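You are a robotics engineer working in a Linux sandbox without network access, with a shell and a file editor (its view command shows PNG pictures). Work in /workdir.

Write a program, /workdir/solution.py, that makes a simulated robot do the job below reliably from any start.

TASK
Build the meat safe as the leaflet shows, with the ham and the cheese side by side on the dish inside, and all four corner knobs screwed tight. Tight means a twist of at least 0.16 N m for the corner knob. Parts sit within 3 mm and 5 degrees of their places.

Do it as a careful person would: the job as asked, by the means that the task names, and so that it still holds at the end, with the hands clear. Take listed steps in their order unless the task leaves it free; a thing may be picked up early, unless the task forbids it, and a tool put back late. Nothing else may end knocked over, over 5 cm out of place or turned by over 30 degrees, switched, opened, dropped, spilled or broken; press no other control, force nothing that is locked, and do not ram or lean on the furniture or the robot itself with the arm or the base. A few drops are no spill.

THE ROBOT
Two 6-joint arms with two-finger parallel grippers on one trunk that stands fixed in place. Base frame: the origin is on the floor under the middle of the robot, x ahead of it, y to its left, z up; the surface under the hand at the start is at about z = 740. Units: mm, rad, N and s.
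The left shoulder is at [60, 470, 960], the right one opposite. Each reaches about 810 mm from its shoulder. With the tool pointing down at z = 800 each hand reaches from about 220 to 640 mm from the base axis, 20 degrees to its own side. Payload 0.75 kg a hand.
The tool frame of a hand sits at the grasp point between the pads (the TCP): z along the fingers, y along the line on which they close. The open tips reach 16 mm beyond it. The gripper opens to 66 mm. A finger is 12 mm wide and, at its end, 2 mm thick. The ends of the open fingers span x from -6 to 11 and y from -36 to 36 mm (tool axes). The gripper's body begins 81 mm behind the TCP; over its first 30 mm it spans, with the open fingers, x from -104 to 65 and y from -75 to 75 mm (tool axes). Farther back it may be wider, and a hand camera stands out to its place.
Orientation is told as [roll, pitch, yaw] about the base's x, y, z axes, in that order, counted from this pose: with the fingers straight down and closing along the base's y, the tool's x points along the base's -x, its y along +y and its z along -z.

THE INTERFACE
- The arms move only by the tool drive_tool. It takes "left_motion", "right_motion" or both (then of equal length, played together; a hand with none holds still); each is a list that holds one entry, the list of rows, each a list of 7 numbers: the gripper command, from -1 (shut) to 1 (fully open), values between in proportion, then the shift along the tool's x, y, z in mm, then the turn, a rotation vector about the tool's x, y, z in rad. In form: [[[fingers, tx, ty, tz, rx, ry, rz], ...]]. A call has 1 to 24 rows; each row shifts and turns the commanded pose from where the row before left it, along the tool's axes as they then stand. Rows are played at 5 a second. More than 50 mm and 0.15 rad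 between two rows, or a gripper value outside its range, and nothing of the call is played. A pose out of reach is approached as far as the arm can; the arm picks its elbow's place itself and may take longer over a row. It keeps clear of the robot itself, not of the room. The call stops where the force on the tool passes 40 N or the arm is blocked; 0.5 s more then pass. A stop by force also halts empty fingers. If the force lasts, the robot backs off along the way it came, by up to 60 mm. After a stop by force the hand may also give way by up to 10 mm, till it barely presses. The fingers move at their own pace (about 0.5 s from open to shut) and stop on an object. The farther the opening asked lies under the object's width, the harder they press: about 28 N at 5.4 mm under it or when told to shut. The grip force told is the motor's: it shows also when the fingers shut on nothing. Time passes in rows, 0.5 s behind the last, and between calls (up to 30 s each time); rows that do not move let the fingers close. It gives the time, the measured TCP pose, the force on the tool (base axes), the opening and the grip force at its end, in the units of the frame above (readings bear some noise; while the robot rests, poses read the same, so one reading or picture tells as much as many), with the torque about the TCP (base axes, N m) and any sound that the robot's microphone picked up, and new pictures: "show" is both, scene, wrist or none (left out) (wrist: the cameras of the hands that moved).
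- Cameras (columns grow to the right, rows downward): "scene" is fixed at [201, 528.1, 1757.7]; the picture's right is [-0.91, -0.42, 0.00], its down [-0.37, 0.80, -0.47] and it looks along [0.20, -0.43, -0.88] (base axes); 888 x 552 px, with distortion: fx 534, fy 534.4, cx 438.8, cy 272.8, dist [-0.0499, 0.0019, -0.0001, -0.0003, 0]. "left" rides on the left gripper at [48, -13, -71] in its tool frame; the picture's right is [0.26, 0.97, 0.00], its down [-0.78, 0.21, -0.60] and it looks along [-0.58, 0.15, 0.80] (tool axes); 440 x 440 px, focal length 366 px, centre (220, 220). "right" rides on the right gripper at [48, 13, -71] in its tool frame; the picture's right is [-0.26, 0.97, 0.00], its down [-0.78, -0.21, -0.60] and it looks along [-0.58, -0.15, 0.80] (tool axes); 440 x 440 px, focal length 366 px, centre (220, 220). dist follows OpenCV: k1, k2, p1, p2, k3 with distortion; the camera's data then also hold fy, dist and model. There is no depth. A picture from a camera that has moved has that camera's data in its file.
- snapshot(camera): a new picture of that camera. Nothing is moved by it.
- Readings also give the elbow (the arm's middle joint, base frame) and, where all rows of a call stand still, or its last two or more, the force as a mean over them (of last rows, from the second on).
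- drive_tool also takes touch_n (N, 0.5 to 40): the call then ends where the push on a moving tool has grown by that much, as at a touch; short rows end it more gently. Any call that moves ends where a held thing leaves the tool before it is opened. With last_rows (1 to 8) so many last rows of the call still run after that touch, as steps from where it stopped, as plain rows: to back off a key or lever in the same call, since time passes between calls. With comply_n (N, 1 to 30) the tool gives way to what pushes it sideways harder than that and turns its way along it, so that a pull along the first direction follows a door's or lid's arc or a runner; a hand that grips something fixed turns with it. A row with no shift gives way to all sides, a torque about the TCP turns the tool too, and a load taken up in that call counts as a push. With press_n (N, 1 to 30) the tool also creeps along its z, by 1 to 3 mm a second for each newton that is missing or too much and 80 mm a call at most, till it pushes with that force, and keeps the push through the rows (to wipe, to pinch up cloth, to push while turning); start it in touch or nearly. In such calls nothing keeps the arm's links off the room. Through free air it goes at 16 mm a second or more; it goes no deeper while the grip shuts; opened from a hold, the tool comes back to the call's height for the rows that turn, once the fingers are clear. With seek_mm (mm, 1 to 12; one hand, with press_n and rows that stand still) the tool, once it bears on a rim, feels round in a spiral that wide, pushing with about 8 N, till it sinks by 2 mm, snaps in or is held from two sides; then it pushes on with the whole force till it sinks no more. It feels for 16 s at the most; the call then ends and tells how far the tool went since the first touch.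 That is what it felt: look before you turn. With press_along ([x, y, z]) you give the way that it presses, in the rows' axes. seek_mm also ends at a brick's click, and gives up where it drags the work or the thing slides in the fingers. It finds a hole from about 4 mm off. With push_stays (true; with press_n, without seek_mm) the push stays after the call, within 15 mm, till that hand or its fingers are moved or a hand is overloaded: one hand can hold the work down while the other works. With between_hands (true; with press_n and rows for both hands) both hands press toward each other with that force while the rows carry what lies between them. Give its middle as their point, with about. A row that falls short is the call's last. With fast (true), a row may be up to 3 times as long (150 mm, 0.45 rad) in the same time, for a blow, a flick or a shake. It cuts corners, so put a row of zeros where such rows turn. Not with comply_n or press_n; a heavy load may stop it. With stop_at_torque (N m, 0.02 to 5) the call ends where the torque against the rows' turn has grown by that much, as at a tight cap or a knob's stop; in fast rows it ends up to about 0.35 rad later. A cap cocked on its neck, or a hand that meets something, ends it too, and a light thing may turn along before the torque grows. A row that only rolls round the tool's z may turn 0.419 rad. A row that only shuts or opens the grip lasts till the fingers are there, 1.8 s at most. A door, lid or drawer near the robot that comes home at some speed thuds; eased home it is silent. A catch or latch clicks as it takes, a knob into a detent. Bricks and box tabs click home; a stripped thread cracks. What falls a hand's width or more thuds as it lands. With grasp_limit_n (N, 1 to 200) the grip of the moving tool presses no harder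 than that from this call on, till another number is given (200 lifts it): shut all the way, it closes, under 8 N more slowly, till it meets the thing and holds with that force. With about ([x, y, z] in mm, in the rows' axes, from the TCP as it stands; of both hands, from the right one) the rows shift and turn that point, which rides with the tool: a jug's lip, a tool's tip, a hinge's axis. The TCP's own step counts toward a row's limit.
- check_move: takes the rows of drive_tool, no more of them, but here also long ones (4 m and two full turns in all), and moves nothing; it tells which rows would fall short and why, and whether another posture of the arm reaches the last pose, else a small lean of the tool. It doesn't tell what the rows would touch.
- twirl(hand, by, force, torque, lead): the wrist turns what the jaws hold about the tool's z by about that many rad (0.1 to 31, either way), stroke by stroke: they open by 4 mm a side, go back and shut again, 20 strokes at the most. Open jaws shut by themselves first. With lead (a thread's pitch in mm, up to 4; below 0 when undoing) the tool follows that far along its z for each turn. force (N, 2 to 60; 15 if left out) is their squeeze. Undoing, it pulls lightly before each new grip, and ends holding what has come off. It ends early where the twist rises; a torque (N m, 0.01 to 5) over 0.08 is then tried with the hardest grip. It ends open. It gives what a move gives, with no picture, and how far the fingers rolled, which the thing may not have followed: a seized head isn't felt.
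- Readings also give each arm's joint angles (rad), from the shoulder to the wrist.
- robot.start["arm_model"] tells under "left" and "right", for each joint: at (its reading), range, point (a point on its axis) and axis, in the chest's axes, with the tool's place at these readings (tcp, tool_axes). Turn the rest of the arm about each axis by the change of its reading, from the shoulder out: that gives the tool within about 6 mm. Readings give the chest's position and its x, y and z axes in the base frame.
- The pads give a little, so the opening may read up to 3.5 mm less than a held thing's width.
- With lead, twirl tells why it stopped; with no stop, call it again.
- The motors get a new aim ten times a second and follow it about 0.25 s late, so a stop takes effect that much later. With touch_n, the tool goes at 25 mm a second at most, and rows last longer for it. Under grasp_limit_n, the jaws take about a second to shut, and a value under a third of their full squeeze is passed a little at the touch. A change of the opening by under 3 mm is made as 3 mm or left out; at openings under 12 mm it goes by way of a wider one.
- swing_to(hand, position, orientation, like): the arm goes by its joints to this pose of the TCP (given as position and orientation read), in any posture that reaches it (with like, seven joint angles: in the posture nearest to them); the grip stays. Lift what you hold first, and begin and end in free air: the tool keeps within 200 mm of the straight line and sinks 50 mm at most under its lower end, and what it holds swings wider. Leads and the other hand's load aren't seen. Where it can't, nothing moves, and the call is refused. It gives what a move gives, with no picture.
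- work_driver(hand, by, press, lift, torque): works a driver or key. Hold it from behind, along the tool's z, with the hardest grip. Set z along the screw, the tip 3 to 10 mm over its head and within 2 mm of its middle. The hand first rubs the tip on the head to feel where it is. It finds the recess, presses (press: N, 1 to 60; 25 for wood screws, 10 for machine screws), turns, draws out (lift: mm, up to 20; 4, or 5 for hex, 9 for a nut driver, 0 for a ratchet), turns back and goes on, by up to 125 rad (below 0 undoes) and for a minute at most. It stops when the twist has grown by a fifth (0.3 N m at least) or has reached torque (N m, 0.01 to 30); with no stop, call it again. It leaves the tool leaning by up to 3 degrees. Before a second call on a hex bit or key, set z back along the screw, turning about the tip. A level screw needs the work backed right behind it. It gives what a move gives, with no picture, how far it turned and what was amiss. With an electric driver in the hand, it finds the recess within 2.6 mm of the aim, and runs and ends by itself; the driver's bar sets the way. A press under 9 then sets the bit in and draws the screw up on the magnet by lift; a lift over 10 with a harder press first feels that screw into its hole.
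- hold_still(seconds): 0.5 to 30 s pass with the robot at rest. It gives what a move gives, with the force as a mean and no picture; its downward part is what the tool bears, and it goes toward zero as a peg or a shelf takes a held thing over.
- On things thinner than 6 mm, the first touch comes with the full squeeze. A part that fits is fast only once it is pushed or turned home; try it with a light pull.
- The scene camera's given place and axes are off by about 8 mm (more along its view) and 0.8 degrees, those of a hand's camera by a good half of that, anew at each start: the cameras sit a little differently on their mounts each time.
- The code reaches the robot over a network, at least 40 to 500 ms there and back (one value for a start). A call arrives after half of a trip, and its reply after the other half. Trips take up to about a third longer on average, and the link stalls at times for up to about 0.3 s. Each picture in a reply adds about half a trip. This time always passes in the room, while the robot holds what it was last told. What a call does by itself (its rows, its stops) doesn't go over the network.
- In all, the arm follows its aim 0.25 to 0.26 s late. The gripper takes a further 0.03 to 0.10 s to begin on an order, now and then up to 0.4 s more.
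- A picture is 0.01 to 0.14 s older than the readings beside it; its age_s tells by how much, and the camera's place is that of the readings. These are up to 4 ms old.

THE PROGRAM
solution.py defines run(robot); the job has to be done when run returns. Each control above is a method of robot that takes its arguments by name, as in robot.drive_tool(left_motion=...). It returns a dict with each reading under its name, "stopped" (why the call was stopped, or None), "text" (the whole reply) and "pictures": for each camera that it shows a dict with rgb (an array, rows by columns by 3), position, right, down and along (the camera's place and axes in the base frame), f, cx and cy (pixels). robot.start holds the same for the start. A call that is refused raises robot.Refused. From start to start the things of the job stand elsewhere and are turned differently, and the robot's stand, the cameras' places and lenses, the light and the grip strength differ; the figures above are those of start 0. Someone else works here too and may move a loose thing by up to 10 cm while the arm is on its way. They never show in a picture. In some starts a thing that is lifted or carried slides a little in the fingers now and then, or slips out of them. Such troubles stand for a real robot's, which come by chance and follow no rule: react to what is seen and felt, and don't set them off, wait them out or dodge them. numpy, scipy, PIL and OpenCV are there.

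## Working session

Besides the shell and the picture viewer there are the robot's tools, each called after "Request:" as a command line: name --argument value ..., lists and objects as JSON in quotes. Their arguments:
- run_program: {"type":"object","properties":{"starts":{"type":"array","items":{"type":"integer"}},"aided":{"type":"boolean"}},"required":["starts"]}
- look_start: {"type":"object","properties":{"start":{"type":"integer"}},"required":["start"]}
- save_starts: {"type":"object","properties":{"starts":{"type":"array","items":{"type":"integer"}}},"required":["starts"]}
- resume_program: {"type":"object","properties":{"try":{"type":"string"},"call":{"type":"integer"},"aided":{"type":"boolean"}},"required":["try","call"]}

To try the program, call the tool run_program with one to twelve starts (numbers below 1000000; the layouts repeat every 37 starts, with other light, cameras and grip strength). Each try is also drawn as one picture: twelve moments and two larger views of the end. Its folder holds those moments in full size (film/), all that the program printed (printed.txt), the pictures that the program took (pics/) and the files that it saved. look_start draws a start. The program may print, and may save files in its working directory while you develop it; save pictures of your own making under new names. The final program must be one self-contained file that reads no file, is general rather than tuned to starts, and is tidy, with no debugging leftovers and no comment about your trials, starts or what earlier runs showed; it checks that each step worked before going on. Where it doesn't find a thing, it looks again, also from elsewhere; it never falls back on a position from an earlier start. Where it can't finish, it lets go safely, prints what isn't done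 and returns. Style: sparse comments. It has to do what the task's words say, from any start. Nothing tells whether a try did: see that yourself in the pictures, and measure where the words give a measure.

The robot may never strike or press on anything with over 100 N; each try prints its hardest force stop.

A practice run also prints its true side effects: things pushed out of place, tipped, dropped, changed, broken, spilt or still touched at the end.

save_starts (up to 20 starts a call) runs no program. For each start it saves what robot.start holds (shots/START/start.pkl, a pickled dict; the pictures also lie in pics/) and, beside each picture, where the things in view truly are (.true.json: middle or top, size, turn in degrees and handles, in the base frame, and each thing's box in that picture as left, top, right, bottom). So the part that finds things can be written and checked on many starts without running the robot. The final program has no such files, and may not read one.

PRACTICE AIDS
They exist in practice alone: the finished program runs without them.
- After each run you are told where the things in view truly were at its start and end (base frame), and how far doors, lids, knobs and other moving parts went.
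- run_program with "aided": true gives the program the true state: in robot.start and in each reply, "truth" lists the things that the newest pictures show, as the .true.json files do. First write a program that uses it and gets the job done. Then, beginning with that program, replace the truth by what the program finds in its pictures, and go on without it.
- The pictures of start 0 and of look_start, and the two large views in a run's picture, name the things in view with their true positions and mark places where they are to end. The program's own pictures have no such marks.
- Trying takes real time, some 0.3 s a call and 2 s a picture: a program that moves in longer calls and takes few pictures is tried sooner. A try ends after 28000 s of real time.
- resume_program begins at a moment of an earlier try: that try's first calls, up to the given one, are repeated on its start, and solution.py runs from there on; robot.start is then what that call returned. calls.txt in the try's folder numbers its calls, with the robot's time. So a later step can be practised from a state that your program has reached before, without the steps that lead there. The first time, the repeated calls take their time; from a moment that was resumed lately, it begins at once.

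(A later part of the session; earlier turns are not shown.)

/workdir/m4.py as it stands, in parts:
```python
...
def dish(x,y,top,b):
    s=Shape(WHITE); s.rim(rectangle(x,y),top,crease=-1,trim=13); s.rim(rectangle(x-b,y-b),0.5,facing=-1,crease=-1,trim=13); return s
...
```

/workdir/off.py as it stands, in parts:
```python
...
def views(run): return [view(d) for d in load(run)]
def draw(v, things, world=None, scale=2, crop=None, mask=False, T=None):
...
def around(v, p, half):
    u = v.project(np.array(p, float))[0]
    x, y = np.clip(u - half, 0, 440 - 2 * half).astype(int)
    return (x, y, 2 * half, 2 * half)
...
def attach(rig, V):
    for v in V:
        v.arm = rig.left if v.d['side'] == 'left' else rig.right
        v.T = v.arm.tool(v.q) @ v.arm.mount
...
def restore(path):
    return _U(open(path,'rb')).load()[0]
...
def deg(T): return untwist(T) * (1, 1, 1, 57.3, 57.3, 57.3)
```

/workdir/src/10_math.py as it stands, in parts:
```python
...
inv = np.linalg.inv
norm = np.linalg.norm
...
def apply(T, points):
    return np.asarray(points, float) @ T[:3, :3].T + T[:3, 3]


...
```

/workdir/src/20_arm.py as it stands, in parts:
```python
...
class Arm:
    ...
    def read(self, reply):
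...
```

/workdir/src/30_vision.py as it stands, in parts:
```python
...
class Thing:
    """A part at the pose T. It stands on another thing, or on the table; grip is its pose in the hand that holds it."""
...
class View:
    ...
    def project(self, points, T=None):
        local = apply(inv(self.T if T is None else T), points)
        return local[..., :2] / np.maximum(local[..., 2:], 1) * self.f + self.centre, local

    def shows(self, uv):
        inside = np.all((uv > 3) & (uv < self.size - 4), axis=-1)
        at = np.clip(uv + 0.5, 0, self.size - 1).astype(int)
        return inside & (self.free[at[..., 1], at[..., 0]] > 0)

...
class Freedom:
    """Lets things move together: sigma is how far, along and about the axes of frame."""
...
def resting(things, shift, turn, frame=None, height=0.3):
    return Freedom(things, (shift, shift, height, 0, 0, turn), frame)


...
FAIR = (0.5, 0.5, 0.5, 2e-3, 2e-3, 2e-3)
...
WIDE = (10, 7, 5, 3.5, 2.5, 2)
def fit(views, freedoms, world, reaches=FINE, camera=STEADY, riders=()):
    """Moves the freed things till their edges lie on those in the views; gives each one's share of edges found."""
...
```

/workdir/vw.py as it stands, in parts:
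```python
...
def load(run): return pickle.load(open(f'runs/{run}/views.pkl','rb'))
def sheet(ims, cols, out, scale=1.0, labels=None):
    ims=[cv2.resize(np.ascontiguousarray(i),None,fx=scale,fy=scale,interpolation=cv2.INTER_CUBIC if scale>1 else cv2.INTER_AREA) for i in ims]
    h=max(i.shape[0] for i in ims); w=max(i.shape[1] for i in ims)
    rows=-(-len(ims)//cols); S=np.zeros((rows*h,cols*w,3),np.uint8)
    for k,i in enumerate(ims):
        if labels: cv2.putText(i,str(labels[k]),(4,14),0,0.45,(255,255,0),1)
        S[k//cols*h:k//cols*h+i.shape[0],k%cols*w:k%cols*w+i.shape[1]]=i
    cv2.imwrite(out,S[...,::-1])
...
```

```bash
cd /workdir; cut -c1-230 runs/030_start9/log.txt | sed -n 14,110p
```

```text
   find cheese 0 0 [  0.   0. 740.] yaw 0.0 lean 0.0
   find cheese 1 0 [  0.   0. 740.] yaw 0.0 lean 0.0
   find cheese 2 0.9 [ 611.3 -365.6  740.1] yaw 1.0 lean 0.0
   find ham 2 0.94 [ 611.7 -269.   740. ] yaw 96.5 lean 0.0
   find dish 0 0 [  0.   0. 740.] yaw 0.0 lean 0.0
   find dish 1 0 [  0.   0. 740.] yaw 0.0 lean 0.0
   find dish 2 1.0 [664.8 -62.6 739.8] yaw 99.0 lean 0.0
   find post rack 0 0 [  0.   0. 740.] yaw 0.0 lean 0.0
   find post rack 1 0 [  0.   0. 740.] yaw 0.0 lean 0.0
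   find post rack 2 0.84 [477.9  97.1 740. ] yaw -1.3 lean 0.0
   find panel 0 0 [  0. -72. 748.] yaw 0.0 lean 0.0
   find panel 1 0 [  0. -72. 748.] yaw 0.0 lean 0.0
   find panel 2 0.88 [443.8 189.4 747.6] yaw -16.4 lean 0.0
   find panel 3 0.85 [444.2 189.6 747.5] yaw -16.3 lean 0.0
orient [0.71 0.61 0.82 0.84]
orient [0.48 0.61 0.85 0.67]
orient [0.66 0.55 0.71 0.84]
orient [0.86 0.71 0.61 0.73]
CHECKPOINT survey call 89 cpu 71
PLAN dish right 4.3 tilt 20 [-23.75  48.5   23.  ] lean   call 89
   refind dish [39] share 1.00 of 35 moved [-0.9   0.68 -0.34  0.    0.    0.  ]
   refind dish [39, 40] share 1.00 of 23 moved [ 0.03  0.21 -0.16  0.    0.    0.02]
   refind dish [39, 40, 41] share 1.00 of 16 moved [ 0.01 -0.14  0.14  0.   -0.    0.03]
   shut 3.5 miss [-0.05 -0.65  0.14  0.14  0.    0.15]
   study dish [42] share 0.67 of 7 moved [ 0.34  0.63  0.97 -0.29 -0.11  0.24]
   study dish [43, 44, 45] share 0.99 of 176 moved [-0.76 -0.15  0.15 -0.    0.04 -0.05] base 264/265 [-0.04 -0.12 -0.  ]
   try 0 12:-0.3(1.8) 9:-1.9(2.2) 8:-0.6(1.4) 7:+1.1(1.7) 7:-0.8(1.8) 7:-2.1(1.8) 7:-2.4(1.8) 7:-1.7(1.2) 0:+3.3(2.2) -2:+3.8(1.8) [-2.8 -1.9  2.6]
   study dish [46, 47] share 0.94 of 90 moved [-0.85 -1.13  0.92 -0.04 -0.08 -0.92] base 175/175 [ 0.86  0.67 -0.05]
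   study dish [46, 47] share 0.99 of 89 moved [-0.24  0.31  1.52  0.45 -0.68  0.06] base 175/175 [-0.52 -0.62 -0.02]
   sits? across 1.7 up 1.2 turn 0.9
   study dish [48, 49] share 0.85 of 117 moved [-0.91 -1.86  0.73  0.05 -0.3  -0.44] base 190/193 [0.65 0.31 0.03]
   study dish [48, 49] share 0.99 of 117 moved [ 3.11  1.16  2.31  0.63 -1.88  1.32] base 192/194 [-0.82 -0.62 -0.05]
   sits? across 2.1 up 6.3 turn 2.1
PLAN dish right 0.4 tilt 0 [ 0.  48.5 23. ]    call 128
   refind dish [50] share 1.00 of 17 moved [-0.   -0.15 -0.    0.    0.   -0.2 ]
   refind dish [50, 51] share 1.00 of 14 moved [ 0.   -0.14 -0.01 -0.    0.   -0.02]
   refind dish [50, 51, 52] share 1.00 of 14 moved [ 0.    0.04  0.01  0.    0.   -0.  ]
   shut 3.5 miss [ 0.25 -0.6   0.09 -0.    0.02  0.1 ]
   study dish [53] share 0.50 of 6 moved [-0.01 -0.74  2.48  0.18  0.12 -0.11]
   study dish [54, 55, 56] share 0.93 of 116 moved [-0.69  0.32 -0.86  0.63 -0.58  0.39] base 184/192 [0.01 0.52 0.01]
   try 0 12:+0.7(0.8) 9:-1.4(0.8) 8:-0.8(1.3) 7:-0.6(1.6) 7:-0.5(0.6) 0:+3.8(2.3) -2:+5.7(2.4) [-1.1 -1.1  5.5]
   try 1 12:-2.4(0.5) 9:-1.1(0.7) 8:+0.5(0.8) 0:+3.6(1.3) -2:+5.5(2.4) [-4.4 -4.4  3.2]
   study dish [57, 58] share 0.99 of 77 moved [-0.55 -0.61  1.7  -0.46  0.59 -0.12] base 106/106 [-0.05 -0.2   0.09]
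   try 2 12:+1.0(0.6) 9:+0.8(0.5) 8:+1.2(0.8) 0:+1.9(0.9) -2:+3.7(0.9) [-4.6 -4.3  3.8]
   study dish [59, 60] share 1.00 of 75 moved [-0.64  0.1   0.28  0.01 -0.04 -0.03] base 101/101 [ 0.4  -0.   -0.04]
   study dish [59, 60] share 1.00 of 76 moved [-0.8   0.03  0.01 -0.23 -0.3  -0.15] base 100/100 [-0.31  0.03  0.01]
   sits? across 0.7 up 0.3 turn 0.0
   study dish [61, 62] share 1.00 of 111 moved [-0.48 -0.38  0.63  0.11  0.12  0.11] base 141/141 [ 0.22 -0.19  0.03]
   study dish [61, 62] share 1.00 of 111 moved [ 0.52 -0.71  1.42  0.18 -0.    0.11] base 141/141 [-0.37 -0.05  0.01]
   sits? across 0.4 up 0.9 turn 0.2
CHECKPOINT set_dish call 178 cpu 77
PLAN ham right 0.6 tilt 11 [ 0.  0. 29.]    call 178
   refind ham [63] share 0.63 of 43 moved [-0.08  1.83  0.77  0.    0.   -0.62]
   refind ham [63, 64] share 0.61 of 46 moved [ 0.02  0.47  0.38  0.    0.   -0.01]
   refind ham [63, 64, 65] share 0.50 of 48 moved [-0.13  0.44 -0.06  0.   -0.    0.17]
   shut 49.0 miss [-2.15  0.06  0.08  0.01 -0.27  0.13]
   study ham [66] share 0.56 of 34 moved [-2.25  0.14  2.73 -0.55 -0.02  0.14]
   study ham [67, 68, 69] share 0.61 of 109 moved [-0.32  0.81 -0.49 -0.17  1.22 -0.32] base 216/238 [-0.08 -0.   -0.06]
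   try 0 9:-3.5(1.6) 6:-0.5(1.8) 5:+0.7(1.2) 4:+1.3(1.2) 4:+1.2(1.1) 4:-0.4(1.9) 4:-0.4(0.6) 0:+2.5(1.2) -2:+4.6(1.4) [-0.5  1.2  3.2]
   study ham [70, 71] share 0.56 of 57 moved [-0.32  1.11  1.38  0.09 -0.06 -0.29] base 99/112 [ 0.18 -0.15  0.12]
   sits? across 0.4 up 4.2 turn 0.7
   try 1 9:+3.2(0.5) 6:+1.3(1.3) 5:-0.8(1.0) 4:+0.1(1.4) 4:+0.3(0.7) 0:+3.4(1.5) -2:+5.3(1.5) [-1.8 -1.8  5.7]
   study ham [72, 73] share 0.60 of 65 moved [-0.7  -0.24 -1.08 -0.33  0.87 -0.28] base 97/104 [-0.28 -0.19  0.05]
   try 2 9:-1.3(0.9) 6:+0.7(0.4) 5:+0.8(0.5) 0:+4.7(1.2) -2:+4.6(2.8) [1.  1.2 6.4]
   study ham [74, 75] share 0.63 of 57 moved [-0.04  0.09  1.23  0.11 -0.24  0.05] base 94/111 [-0.13 -0.29 -0.04]
   sits? across 2.4 up 4.5 turn 0.9
   try 3 9:+1.2(0.4) 6:-0.3(1.1) 5:-1.5(1.0) 4:-1.3(0.6) 0:+2.5(0.5) -2:+4.3(0.4) [-6.3 -5.3  4.3]
   study ham [76, 77] share 0.62 of 56 moved [-0.25  0.25  1.53  0.35 -0.28  0.01] base 95/112 [0.07 0.05 0.03]
   sits? across 0.4 up 4.1 turn 0.5
   study ham [78, 79, 80] share 0.70 of 106 moved [-0.96  0.12  0.07  0.09  0.47  0.08] base 197/207 [ 0.38  0.65 -0.24]
   try 4 9:+0.9(0.6) 6:-0.1(0.9) 5:-0.2(0.3) 0:+4.2(2.6) -2:+6.1(2.6) [-0.8 -0.8  4.3]
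   try 5 9:+3.3(3.3) 6:-0.1(1.0) 5:+0.7(1.6) 4:-0.1(1.3) 4:-0.1(0.6) 0:+3.7(0.8) -2:+5.2(1.1) [-2.5 -3.2  5.1]
   study ham [81, 82] share 0.72 of 60 moved [-0.01 -0.07 -0.68 -0.03  0.68 -0.13] base 97/107 [ 0.06 -0.16  0.08]
   try 6 9:-0.4(0.6) 6:+0.8(1.0) 5:-1.2(0.5) 0:+3.5(1.4) -2:+4.5(2.6) [-0.3  1.2  4.8]
   study ham [83, 84] share 0.67 of 49 moved [-0.02  0.36  0.54  0.53 -0.25  0.4 ] base 94/103 [-0.09  0.09 -0.04]
   sits? across 2.4 up 3.4 turn 0.7
   try 7 9:-1.2(1.3) 6:+0.6(0.9) 5:-0.7(1.1) 4:-0.9(0.9) 0:+3.3(1.9) -2:+4.0(3.7) [0.3 1.5 4.9]
   study ham [85, 86] share 0.67 of 49 moved [ 0.08  0.34  1.08  0.45 -0.3   0.01] base 93/103 [-0.22  0.04 -0.05]
   sits? across 2.1 up 3.4 turn 0.7
   study ham [87, 88, 89] share 0.75 of 74 moved [ 0.57  0.22 -0.21  0.02 -0.32 -0.05] base 207/212 [ 0.08 -0.44  0.13]
   try 8 9:-0.2(0.6) 6:-2.3(1.9) 5:-0.9(0.9) 4:-0.3(0.1) 0:+3.4(1.4) -2:+5.3(2.9) [ 0.6 -0.2  3.5]
   try 9 9:+1.9(1.2) 6:+3.2(0.5) 5:-0.5(0.8) 0:+3.0(0.7) -2:+4.7(1.4) [-2.8 -1.3  4.2]
   study ham [90, 91] share 0.66 of 53 moved [ 0.1   0.35  0.98  0.32 -0.07 -0.03] base 79/85 [ 0.26 -0.45  0.11]
   sits? across 2.7 up 3.9 turn 0.5
   study ham [92, 93] share 0.72 of 66 moved [-0.18 -0.35  0.78 -0.25 -0.52 -0.09] base 77/83 [0.02 0.1  0.02]
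   try 10 9:+4.3(1.6) 6:+0.2(0.9) 5:-1.7(0.5) 0:+3.3(1.9) -2:+4.8(4.0) [1.8 1.7 5.6]
   study ham [94, 95] share 0.75 of 53 moved [ 0.03  0.23  0.39  0.33 -0.25 -0.14] base 76/84 [-0.22 -0.27 -0.05]
   sits? across 3.7 up 3.5 turn 0.6
   try 11 9:+3.0(1.2) 6:+0.6(0.2) 5:-1.0(0.7) 0:+3.2(0.7) -2:+4.6(1.4) [-2.9 -3.2  5.4]
   study ham [96, 97] share 0.75 of 52 moved [-0.24 -0.    0.48  0.25  0.04  0.24] base 76/82 [ 0.05 -0.17  0.03]
   sits? across 2.5 up 3.2 turn 0.3
TROUBLE the ham does not go in
PLAN ham right 4.2 tilt 17 [ 0.64  0.1  22.01]   stopover call 321
   study ham [98, 99, 100] share 0.67 of 76 moved [-0.67  0.19 -0.42 -0.32  0.18  0.11] base 231/240 [-0.09  1.61 -0.14]
   try 0 9:+1.3(0.9) 6:+0.5(0.7) 5:-0.3(0.5) 0:+3.6(1.3) -2:+4.9(0.7) [-4.1 -4.   6.4]
   try 1 9:+2.7(1.3) 6:+0.7(1.0) 5:-1.0(1.4) 4:-0.8(0.6) 0:+2.8(1.1) -2:+4.8(1.0) [-4.  -4.   3.8]
   study ham [101, 102] share 0.61 of 36 moved [-0.36  0.08  0.25 -0.12 -0.21 -0.06] base 119/147 [ 0.16 -0.28 -0.02]
```

```bash
cd /workdir; cat vw.py; cat b5.py; python3 - <<'E'
import json,glob
for s in (0,9):
    t=json.load(open(glob.glob(f'shots/{s}/pics/*scene.true.json')[0]))
    t=t if isinstance(t,list) else t.get('things',t)
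    for x in t:
        if any(k in str(x.get('name')) for k in ('ham','cheese','dish','base')): print(x)
E
cat runs/030_start9/printed.txt | tail -30; ls runs/030_start9
```

```text
import pickle, sys, numpy as np, cv2
def load(run): return pickle.load(open(f'runs/{run}/views.pkl','rb'))
def sheet(ims, cols, out, scale=1.0, labels=None):
    ims=[cv2.resize(np.ascontiguousarray(i),None,fx=scale,fy=scale,interpolation=cv2.INTER_CUBIC if scale>1 else cv2.INTER_AREA) for i in ims]
    h=max(i.shape[0] for i in ims); w=max(i.shape[1] for i in ims)
    rows=-(-len(ims)//cols); S=np.zeros((rows*h,cols*w,3),np.uint8)
    for k,i in enumerate(ims):
        if labels: cv2.putText(i,str(labels[k]),(4,14),0,0.45,(255,255,0),1)
        S[k//cols*h:k//cols*h+i.shape[0],k%cols*w:k%cols*w+i.shape[1]]=i
    cv2.imwrite(out,S[...,::-1])
if __name__=='__main__':
    V=load(sys.argv[1])
    if len(sys.argv)==2:
        print([(k,v['tag'],v['side'][0]) for k,v in enumerate(V)])
    else:
        idx=eval(sys.argv[2]); idx=list(idx)
        sheet([V[k]['rgb'] for k in idx],int(sys.argv[3]),'v/s.png',float(sys.argv[4]) if len(sys.argv)>4 else 1,[f"{k} {V[k]['tag']}" for k in idx])
from off import *
import sys
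last=None
for i,d in enumerate(load(sys.argv[1])):
    g=lambda n:next((t for t in d['truth'] or [] if n in t['name']),None)
    di,h,c=g('dish'),g('ham'),g('cheese')
    if di and (h or c):
        R=rot_z(-rad(di['yaw']))
        row=(di['centre'],di['yaw'],[(R@np.subtract(t['centre'],di['centre']))[:2].round().tolist() for t in (h,c) if t])
        if row!=last: print(i,d['call'],d['tag'],*row)
        last=row
{'name': 'safe base', 'centre': [375.0, 69.0, 754.0], 'size': [230.0, 180.0, 29.0], 'yaw': -88.0, 'tilt': 0, 'foot_top_z': [740.0, 769.0], 'box': [389, 244, 510, 349]}
{'name': 'larder dish', 'centre': [608.0, 68.0, 749.0], 'size': [150.0, 100.0, 18.0], 'yaw': -82.0, 'tilt': 0, 'foot_top_z': [740.0, 758.0], 'box': [320, 209, 385, 278]}
{'name': 'piece of ham', 'centre': [635.0, -78.0, 759.0], 'size': [50.0, 74.0, 38.0], 'yaw': -5.0, 'tilt': 0, 'foot_top_z': [740.0, 778.0], 'box': [356, 168, 390, 199]}
{'name': 'small cheese', 'centre': [608.0, -222.0, 758.0], 'size': [55.0, 55.0, 36.0], 'yaw': -171.0, 'tilt': 0, 'foot_top_z': [740.0, 776.0], 'box': [401, 134, 423, 160]}
{'name': 'safe base', 'centre': [479.0, -91.0, 754.0], 'size': [230.0, 180.0, 29.0], 'yaw': -85.0, 'tilt': 0, 'foot_top_z': [740.0, 769.0], 'box': [366, 251, 452, 327]}
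{'name': 'larder dish', 'centre': [663.0, -66.0, 749.0], 'size': [150.0, 100.0, 18.0], 'yaw': 99.0, 'tilt': 0, 'foot_top_z': [740.0, 758.0], 'box': [457, 219, 498, 265]}
{'name': 'piece of ham', 'centre': [612.0, -271.0, 759.0], 'size': [50.0, 74.0, 38.0], 'yaw': 96.0, 'tilt': 0, 'foot_top_z': [740.0, 778.0], 'box': [473, 286, 511, 321]}
{'name': 'small cheese', 'centre': [610.0, -367.0, 758.0], 'size': [55.0, 55.0, 36.0], 'yaw': -3.0, 'tilt': 0, 'foot_top_z': [740.0, 776.0], 'box': [504, 322, 530, 350]}
FAILED ('set_ham',) the ham is not in its place
calls.txt
ck_set_dish.pkl
ck_survey.pkl
film
film.png
log.txt
pics
printed.txt
servo.pkl
solution.py
views.pkl
```

```bash
cd /workdir; python3 vw.py 030_start9 "[59,60,61,62,67,68,70,71]" 4 1
```

```text
(no output)
```

View /workdir/v/s.png

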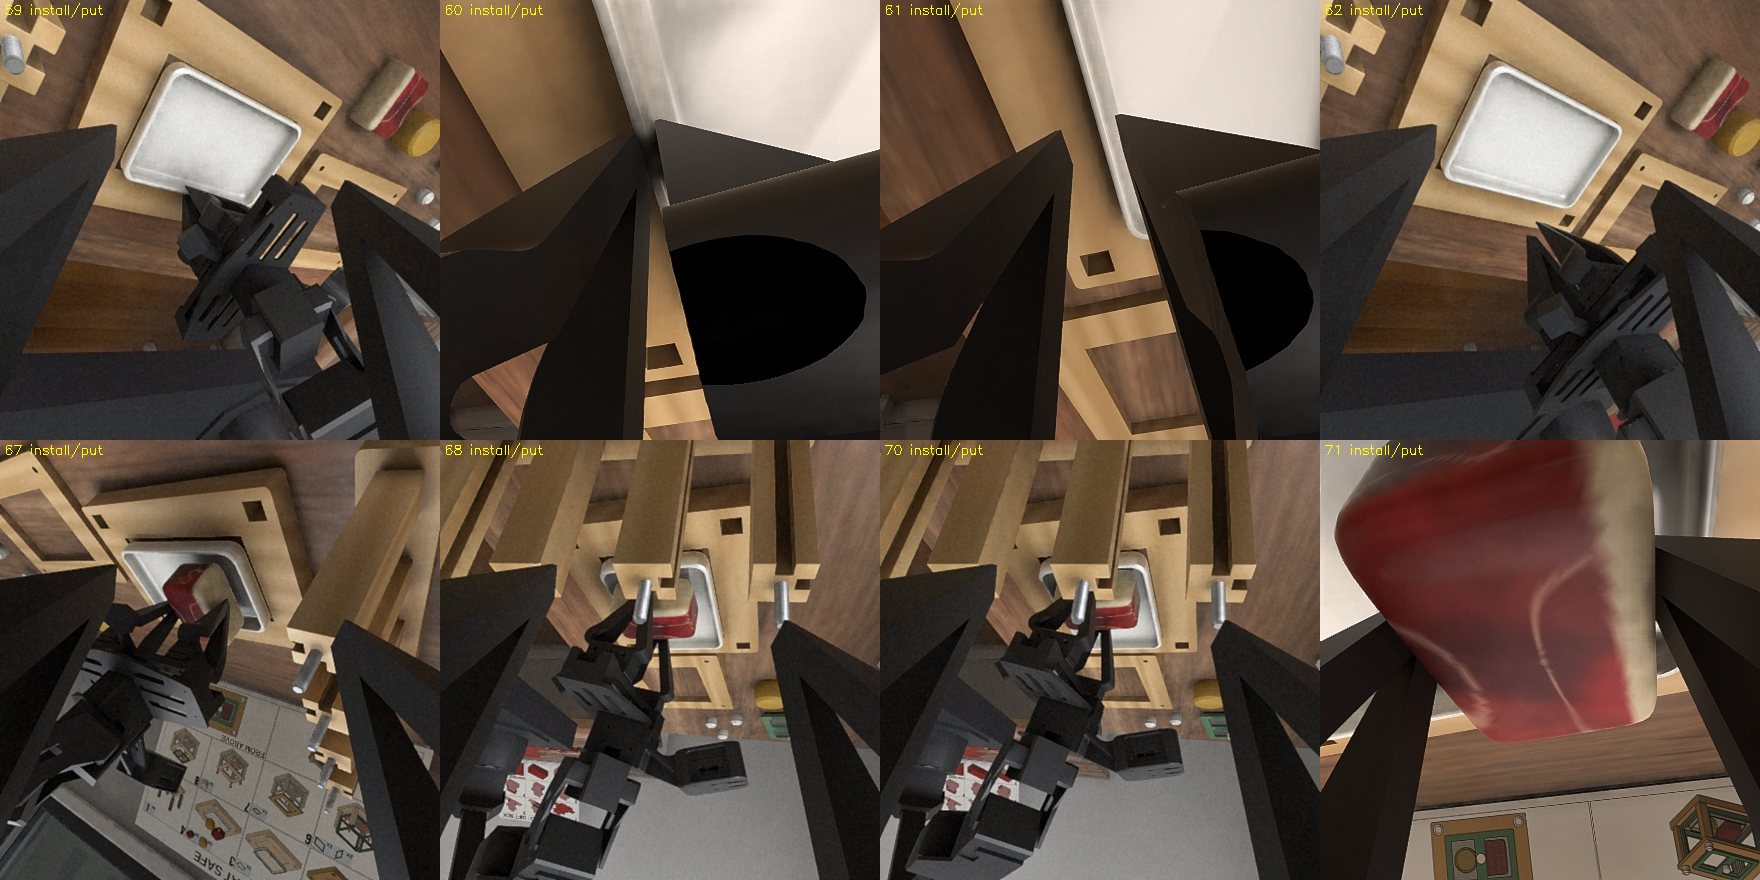

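```bash
cd /workdir; cat off.py; cat b6.py | head -40
```

```text
# offline helpers: loads src and wraps saved views
import glob, pickle, sys, numpy as np, cv2
from vw import sheet, load
for f in sorted(glob.glob('src/[1-8]*.py')): exec(compile(open(f).read(), f, 'exec'))
np.set_printoptions(suppress=True, precision=2, linewidth=170)
def view(d):
    v = View.__new__(View)
    v.rgb, v.q, v.T, v.d = d['rgb'], d['q'], d['T'].copy(), d
    v.f, v.centre, v.size = 365.5, np.array([219.5, 219.5]), np.array([440, 440])
    v.image = cv2.GaussianBlur(v.rgb.astype(np.float32), (0, 0), 0.7)
    v.blockers = d.get('blockers', boxes()); v.carried = {}
    T, w = d['hands'][0 if d['side'] == 'left' else 1]
    v.free = np.ones(v.rgb.shape[:2], np.uint8)
    for side in (-1, 1):
        cv2.fillConvexPoly(v.free, cv2.convexHull(v.project(apply(T, (FINGER_OUTLINE + (0, w / 2, 0)) * (1, side, 1)))[0].astype(np.int32)), 0)
    return v
def views(run): return [view(d) for d in load(run)]
def draw(v, things, world=None, scale=2, crop=None, mask=False, T=None):
    im = cv2.resize(v.rgb, None, fx=scale, fy=scale, interpolation=cv2.INTER_CUBIC)
    if mask:
        for c in cv2.findContours(cv2.resize(1 - v.free, None, fx=scale, fy=scale), cv2.RETR_LIST, cv2.CHAIN_APPROX_SIMPLE)[0]: cv2.polylines(im, [c], True, (255, 0, 255), 1)
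    for t in things:
        if t.T is None: continue
        p, uv, n, w = outline(v, t, t.T, v.T if T is None else T, np.concatenate([opaque(things if world is None else world), v.blockers]))
        for u, ok in zip(uv, v.shows(uv)):
            if ok: cv2.circle(im, tuple(np.round(((u + 0.5) * scale - 0.5) * 16).astype(int)), 14, (0, 255, 255), -1, cv2.LINE_AA, 4)
    if crop is not None:
        x, y, w, h = crop; im = im[int(y * scale):int((y + h) * scale), int(x * scale):int((x + w) * scale)]
    return np.ascontiguousarray(im)
def around(v, p, half):
    u = v.project(np.array(p, float))[0]
    x, y = np.clip(u - half, 0, 440 - 2 * half).astype(int)
    return (x, y, 2 * half, 2 * half)
def show(T): return f"{T[:3,3].round(1)} yaw {np.degrees(yaw_of(T)):.1f} lean {np.degrees(lean_of(T)):.1f}"
def tri(obs):
    A = np.zeros((3, 3)); b = np.zeros(3)
    for v, uv in obs:
        d = v.T[:3, :3] @ np.r_[(np.array(uv) - v.centre) / v.f, 1]; d /= norm(d)
        P = np.eye(3) - np.outer(d, d); A += P; b += P @ v.T[:3, 3]
    return np.linalg.solve(A, b)
def tr(v, name): return [t for t in v.d['truth'] if name in t['name']]
class FakeRobot:
    def __init__(self, s): self.start = pickle.load(open(f'shots/{s}/start.pkl', 'rb'))
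def rigfor(s): return Rig(FakeRobot(s))
def attach(rig, V):
    for v in V:
        v.arm = rig.left if v.d['side'] == 'left' else rig.right
        v.T = v.arm.tool(v.q) @ v.arm.mount
exec(open('src/dev.py').read().split('class _P')[1].join(['class _P','']).split('def save')[0])
LAST={}; CALLS=[0]
def restore(path):
    return _U(open(path,'rb')).load()[0]
note=print
def deg(T): return untwist(T) * (1, 1, 1, 57.3, 57.3, 57.3)
from off import *
import re
j=restore('runs/027_start25/ck_set_knob2.pkl'); arm=j.left
_,op,way=max(j.pushes(138),key=lambda p:p[0])
L=[l for l in open('runs/027_start25/log.txt') if 'shove' in l][:19]
prev=np.zeros(6); X=[];Y=[]
for q,l in zip(way,L):
    e,F,s=[np.array(x.split(),float) for x in re.findall(r'\[([^\]]*)\]',l)]
    s=s/1000; dq=(s-prev)/0.6; defl=prev+dq; prev=s
    J=np.array([(arm.forward(q+1e-5*k)-arm.forward(q))[:3,3]/1e-5 for k in np.eye(6)]).T/1000
    tau=-J.T@F; X.append(defl); Y.append(tau); print(defl*1000,tau)
X,Y=np.array(X),np.array(Y); print([(X[:,k]@Y[:,k])/(X[:,k]@X[:,k]) for k in range(6)])
```

```bash
cd /workdir; cat > e1.py <<'E'
from off import *
run=sys.argv[1]
V=views(run); j=restore(f'runs/{run}/ck_set_dish.pkl')
base0=j.base.T.copy(); d0=j.dish.T.copy()
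print('believed', deg(inv(base0)@d0))
for idx in eval(sys.argv[2]):
    j.base.T=base0.copy(); j.dish.T=d0.copy()
    fs=[Freedom([j.dish],(2,2,2,.025,.025,.03)), resting([j.base,j.dish],1.5,.01,height=.1)]
    s=fit([V[k] for k in idx],fs,[j.base,j.dish],WIDE,FAIR)
    print(idx,np.round(s,2),j.dish.shown,deg(inv(j.base.T)@j.dish.T),'spread',fs[0].spread*(1,1,1,57,57,57), [ (t['centre'],t['yaw'],t['tilt']) for t in (V[idx[0]].d['truth'] or []) if 'dish' in t['name']])
j.base.T=base0.copy(); j.dish.T=d0.copy()
idx=eval(sys.argv[3])
sheet([draw(V[k],[j.base,j.dish],scale=3,crop=around(V[k],j.dish.T[:3,3],130)) for k in idx],len(idx),'v/s.png')
E
python3 e1.py 030_start9 "[[61,62],[62],[62,67],[62,67,68],[67,68],[59,60],[48,49],[78,79],[87,88],[98,99]]" "[62,67]"
```

```text
believed [-0.33 -0.14 -2.35  0.11  0.12  0.07]
[61, 62] [1. 1.] 111 [-0.05 -0.4  -1.25  0.17 -0.04  0.06] spread [0.35 0.16 0.48 0.44 0.21 0.13] []
[62] [1. 1.] 97 [-0.12 -0.29 -1.35  0.04 -0.01  0.08] spread [0.36 0.17 0.49 0.45 0.22 0.15] []
[62, 67] [0.98 0.9 ] 161 [ 1.13 -1.05  0.66  0.16 -0.47  0.12] spread [0.22 0.12 0.24 0.29 0.12 0.14] []
[62, 67, 68] [0.89 0.82] 231 [ 1.33 -0.77  0.99  0.01 -0.45  0.06] spread [0.21 0.11 0.2  0.26 0.11 0.12] []
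[67, 68] [0.81 0.74] 133 [ 0.09 -0.06  2.37  0.4   1.69 -0.49] spread [0.4  0.19 0.28 0.4  0.17 0.19] []
[59, 60] [1. 1.] 75 [-0.22 -0.15 -1.45 -0.26 -0.44 -0.07] spread [0.43 0.18 0.56 0.63 0.32 0.17] []
[48, 49] [0.99 0.96] 117 [ 2.15  0.27  0.52  0.6  -1.97  0.53] spread [0.37 0.18 0.26 0.23 0.19 0.24] []
[78, 79] [0.81 0.75] 126 [ 0.71 -0.19  2.47  0.29  1.22 -0.26] spread [0.56 0.23 0.44 0.38 0.34 0.26] []
[87, 88] [0.94 1.  ] 99 [ 1.65 -0.41  2.14  0.45  0.02 -0.02] spread [0.26 0.28 0.47 0.88 0.36 0.17] []
[98, 99] [0.83 0.87] 145 [ 0.67 -1.25  1.05  0.41 -0.07  0.08] spread [0.2  0.15 0.28 0.31 0.3  0.15] []
```

View /workdir/v/s.png

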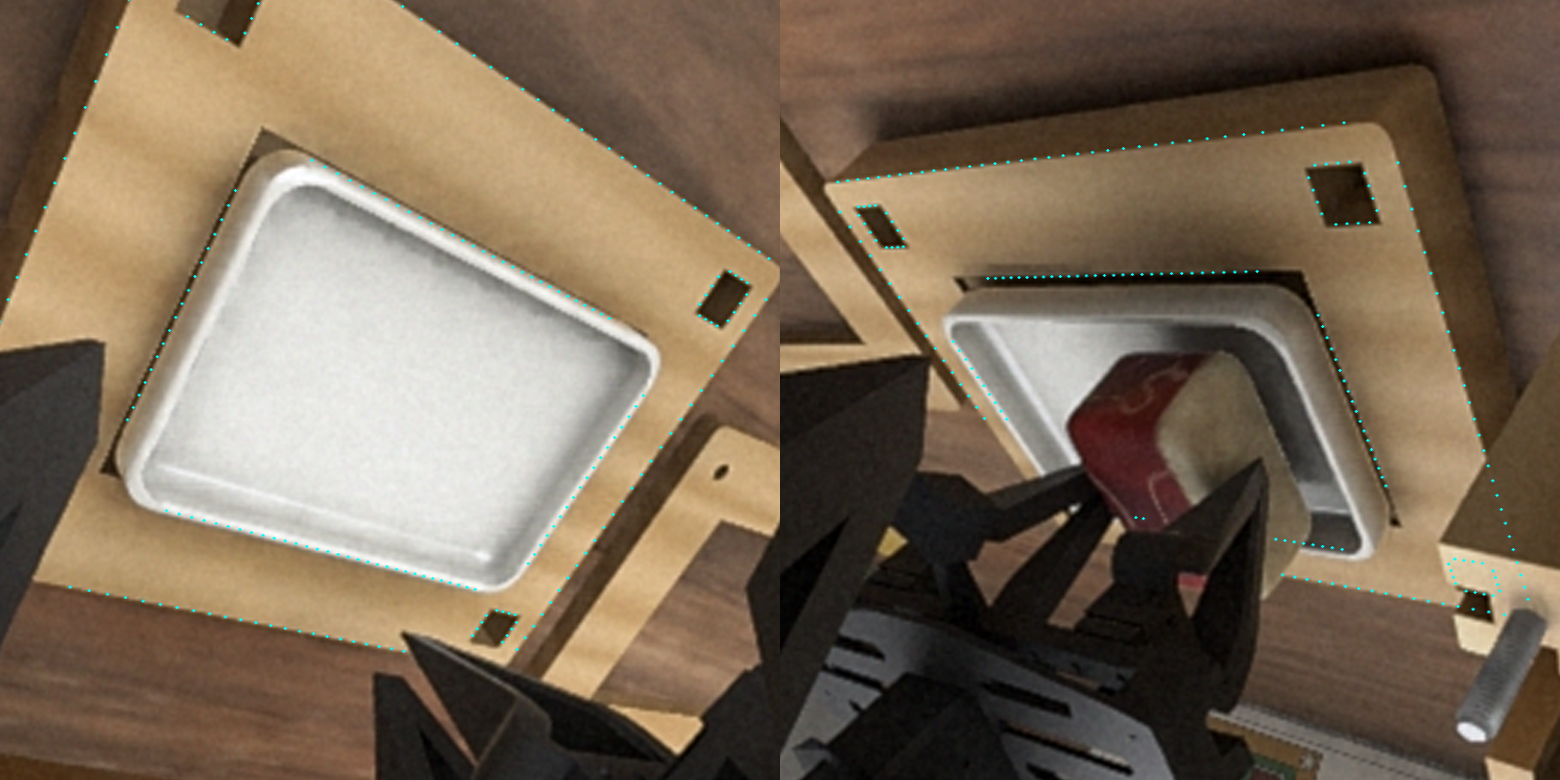

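```bash
cd /workdir; for f in runs/0{1,2,3}*/log.txt; do n=$(awk '/PLAN dish/{p=1} /PLAN (ham|cheese|post)/{p=0} p' $f | grep -c "try "); if [ $n -gt 0 ]; then echo "== $f"; awk '/PLAN dish/{p=1} /PLAN (ham|cheese|post)/{p=0} p' $f | grep "try \|sits\|PLAN" | sed -E 's/try ([0-9]+) .* ([0-9]+:[^ ]+ 0:.*)/try \1 \2/' | cut -c1-110; fi; done | tail -90
```

```text
== runs/030_start15/log.txt
PLAN dish left 3.2 tilt 11 [ 0.  48.5 23. ] lean   call 98
   try 0 8:-0.2(0.2) 0:+3.8(1.6) -2:+5.5(2.5) [-3.8  3.2  6.4]
   try 1 8:-2.7(0.7) 0:+3.6(2.0) -2:+5.6(2.1) [-1.8  2.2  5.3]
   try 2 7:-0.5(0.7) 0:+3.7(1.7) -2:+4.1(2.0) [0.1 0.  7.2]
   sits? across 0.4 up 1.3 turn 0.6
   sits? across 2.0 up 3.9 turn 0.9
PLAN dish left 0.6 tilt 0 [ 0.  48.5 23. ]    call 150
   try 0 7:-1.0(0.3) 0:+2.3(1.4) -2:+2.5(1.0) [-4.1  5.4  2.8]
   sits? across 0.9 up 3.3 turn 2.2
   try 1 7:-2.6(0.6) 0:+2.6(0.9) -2:+2.4(0.8) [-2.9  2.5  1.7]
   sits? across 0.4 up 0.1 turn 0.1
   sits? across 0.7 up -0.6 turn 0.3
== runs/030_start17/log.txt
PLAN dish left 2.4 tilt 20 [23.75 48.5  23.  ]    call 93
   try 0 7:+0.0(1.2) 0:+3.9(2.1) -2:+5.0(1.8) [-0.3  0.9  5.3]
   try 1 7:-0.6(0.4) 0:+2.2(1.3) -2:+3.1(0.9) [-2.5  2.2  1.3]
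   sits? across 1.4 up 3.6 turn 1.7
   try 2 8:+0.3(0.4) 0:+3.7(1.4) -2:+4.3(1.2) [-0.3  0.5  3.5]
   sits? across 1.4 up 4.1 turn 1.3
   try 3 7:-0.5(0.4) 0:+3.7(2.1) -2:+5.4(2.9) [-1.6  0.5  4.4]
   try 4 8:-0.6(0.8) 0:+0.5(0.7) [-1.5  1.2  3.4]
   sits? across 0.5 up 0.5 turn 0.4
   sits? across 0.5 up 2.6 turn 1.5
PLAN dish left 0.6 tilt 0 [ 0.  48.5 23. ]    call 172
   try 0 8:-0.7(0.5) 0:+0.5(0.5) [-0.4 -0.1 -0.5]
   sits? across 0.9 up 3.2 turn 1.4
   try 1 8:+0.2(0.7) 0:+5.1(3.6) -2:+5.8(2.6) [-3.8  2.5  2. ]
   try 2 8:-1.3(0.3) 0:-0.4(0.9) [-2.3  3.8  1.4]
   sits? across 0.3 up -0.1 turn 0.3
   sits? across 0.3 up -0.2 turn 0.2
== runs/030_start22/log.txt
PLAN dish left 0.5 tilt 0 [ 0.  48.5 23. ]    call 101
   try 0 7:-1.1(0.7) 0:+3.5(2.0) -2:+5.3(2.0) [-1.1  2.2  8.3]
   try 1 8:+0.4(0.4) 0:+2.9(1.4) -2:+3.6(0.9) [-3.4  2.7  3.8]
   sits? across 1.2 up 3.1 turn 1.7
   try 2 7:+0.5(1.1) 0:+2.1(1.2) -2:+3.8(1.4) [-0.6  1.8  2.9]
   sits? across 1.3 up 2.9 turn 0.8
   try 3 7:+0.5(0.8) 0:+1.2(1.9) -2:+1.1(0.9) [-2.8  3.   2.8]
   sits? across 1.2 up 0.3 turn 0.4
   sits? across 1.2 up 0.1 turn 0.5
== runs/030_start9/log.txt
PLAN dish right 4.3 tilt 20 [-23.75  48.5   23.  ] lean   call 89
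   try 0 7:-1.7(1.2) 0:+3.3(2.2) -2:+3.8(1.8) [-2.8 -1.9  2.6]
   sits? across 1.7 up 1.2 turn 0.9
   sits? across 2.1 up 6.3 turn 2.1
PLAN dish right 0.4 tilt 0 [ 0.  48.5 23. ]    call 128
   try 0 7:-0.5(0.6) 0:+3.8(2.3) -2:+5.7(2.4) [-1.1 -1.1  5.5]
   try 1 8:+0.5(0.8) 0:+3.6(1.3) -2:+5.5(2.4) [-4.4 -4.4  3.2]
   try 2 8:+1.2(0.8) 0:+1.9(0.9) -2:+3.7(0.9) [-4.6 -4.3  3.8]
   sits? across 0.7 up 0.3 turn 0.0
   sits? across 0.4 up 0.9 turn 0.2awk: fatal: cannot open file `runs/01*/log.txt' for reading: No such file or directory
```

```bash
cd /workdir; cat > e2.py <<'E'
from off import *
for run in ('030_start9','030_start22','030_start15'):
    V=views(run); j=restore(f'runs/{run}/ck_survey.pkl')
    rig=j
    cal=[v for v in V if 'calibrate' in v.d['tag']]
    attach(j,cal)
    res=[]
    for v in cal:
        b=Thing('b',j.base.shape,j.base.T.copy())
        fit([v],[Freedom([b],(20,20,20,.1,.1,.1))],[],WIDE,camera=(0,)*6)
        eye=apply(inv(b.T),v.T[:3,3])
        row=[]
        for ax,sg in ((0,1),(0,-1),(1,1),(1,-1)):
            half=(76,51); t=np.linspace(-.7,.7,30)*half[1-ax]; d=np.arange(-6,6.01,.1)
            P=np.zeros((len(t),len(d),3)); P[...,ax]=sg*(half[ax]+d)[None]; P[...,1-ax]=t[:,None]
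            uv=v.project(apply(b.T,P))[0].astype(np.float32)
            ok=v.shows(uv).all(1)
            if ok.sum()<10 or sg*eye[ax]>half[ax]-60: row.append(np.nan); continue
            pr=cv2.remap(v.rgb.astype(np.float32).mean(2),uv[ok],None,cv2.INTER_CUBIC).mean(0)
            g=np.gradient(pr); k=np.argmax(g); 
            row.append(half[ax]+d[k])
        res.append(row)
    print(run,np.nanmedian(res,axis=0),np.nanstd(res,axis=0))
E
python3 e2.py 2>&1 | grep -v Warn
```

```text
030_start9 [75.7 75.6 50.7 50.8] [0.1  0.19 0.05 0.16]
030_start22 [75.6 75.6 50.7 50.8] [0.22 0.33 0.09 0.12]
030_start15 [75.7  75.7  50.75 50.8 ] [0.12 0.08 0.12 0.09]
```

```bash
cd /workdir; cat > e3.py <<'E'
from off import *
ims=[]
for run in ('030_start22','030_start15','030_start17','030_start9'):
    V=views(run); j=restore(f'runs/{run}/ck_set_dish.pkl')
    n=0
    ks=[k for k,v in enumerate(V) if 'observe' in v.d['tag'] or 'put' in v.d['tag']]
    ks=[k for k in ks if V[k].d['call']<pickle.load if False] if False else ks
    import re
    end=int(re.search(r'CHECKPOINT set_dish call (\d+)',open(f'runs/{run}/log.txt').read())[1])
    ks=[k for k in ks if V[k].d['call']<=end]
    print(run,[(k,V[k].d['side'][0],V[k].d['tag'].split('/')[-1], int(norm(V[k].T[:3,3]-j.base.T[:3,3]))) for k in ks])
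    far=[k for k in ks if norm(V[k].T[:3,3]-j.base.T[:3,3])>180]
    for k in (far[0],far[1],far[-1]):
        ims.append(draw(V[k],[],scale=2,crop=around(V[k],j.dish.T[:3,3]+(0,0,20),125)))
sheet(ims,4,'v/s.png')
E
python3 e3.py
```

```text
030_start22 [(48, 'r', 'put', 335), (49, 'r', 'put', 260), (50, 'l', 'put', 124), (51, 'r', 'put', 260), (52, 'l', 'put', 113), (53, 'r', 'put', 259), (54, 'l', 'put', 119), (55, 'r', 'put', 259), (56, 'l', 'put', 113), (57, 'r', 'put', 259), (58, 'l', 'put', 111), (59, 'l', 'put', 165), (60, 'r', 'put', 259)]
030_start15 [(48, 'r', 'put', 262), (49, 'r', 'put', 266), (50, 'l', 'put', 139), (51, 'r', 'put', 268), (52, 'l', 'put', 128), (53, 'r', 'put', 269), (54, 'l', 'put', 123), (55, 'l', 'put', 173), (56, 'r', 'put', 270), (61, 'r', 'put', 260), (62, 'r', 'put', 263), (63, 'l', 'put', 136), (64, 'r', 'put', 263), (65, 'l', 'put', 113), (66, 'r', 'put', 263), (67, 'l', 'put', 112), (68, 'l', 'put', 165), (69, 'r', 'put', 262)]
030_start17 [(43, 'r', 'put', 261), (44, 'r', 'put', 263), (45, 'l', 'put', 149), (46, 'r', 'put', 264), (47, 'l', 'put', 138), (48, 'r', 'put', 264), (49, 'l', 'put', 143), (50, 'r', 'put', 264), (51, 'l', 'put', 138), (52, 'r', 'put', 261), (53, 'r', 'put', 262), (54, 'l', 'put', 143), (55, 'r', 'put', 262), (56, 'l', 'put', 138), (57, 'l', 'put', 186), (58, 'r', 'put', 262), (63, 'r', 'put', 262), (64, 'r', 'put', 263), (65, 'l', 'put', 133), (66, 'r', 'put', 263), (67, 'l', 'put', 116), (68, 'r', 'put', 264), (69, 'l', 'put', 125), (70, 'r', 'put', 264), (71, 'l', 'put', 115), (72, 'l', 'put', 169), (73, 'r', 'put', 265)]
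030_start9 [(43, 'l', 'put', 343), (44, 'l', 'put', 445), (45, 'r', 'put', 138), (46, 'l', 'put', 446), (47, 'r', 'put', 125), (48, 'r', 'put', 175), (49, 'l', 'put', 446), (54, 'l', 'put', 441), (55, 'l', 'put', 342), (56, 'r', 'put', 121), (57, 'l', 'put', 341), (58, 'r', 'put', 116), (59, 'l', 'put', 341), (60, 'r', 'put', 107), (61, 'r', 'put', 163), (62, 'l', 'put', 340)]
```

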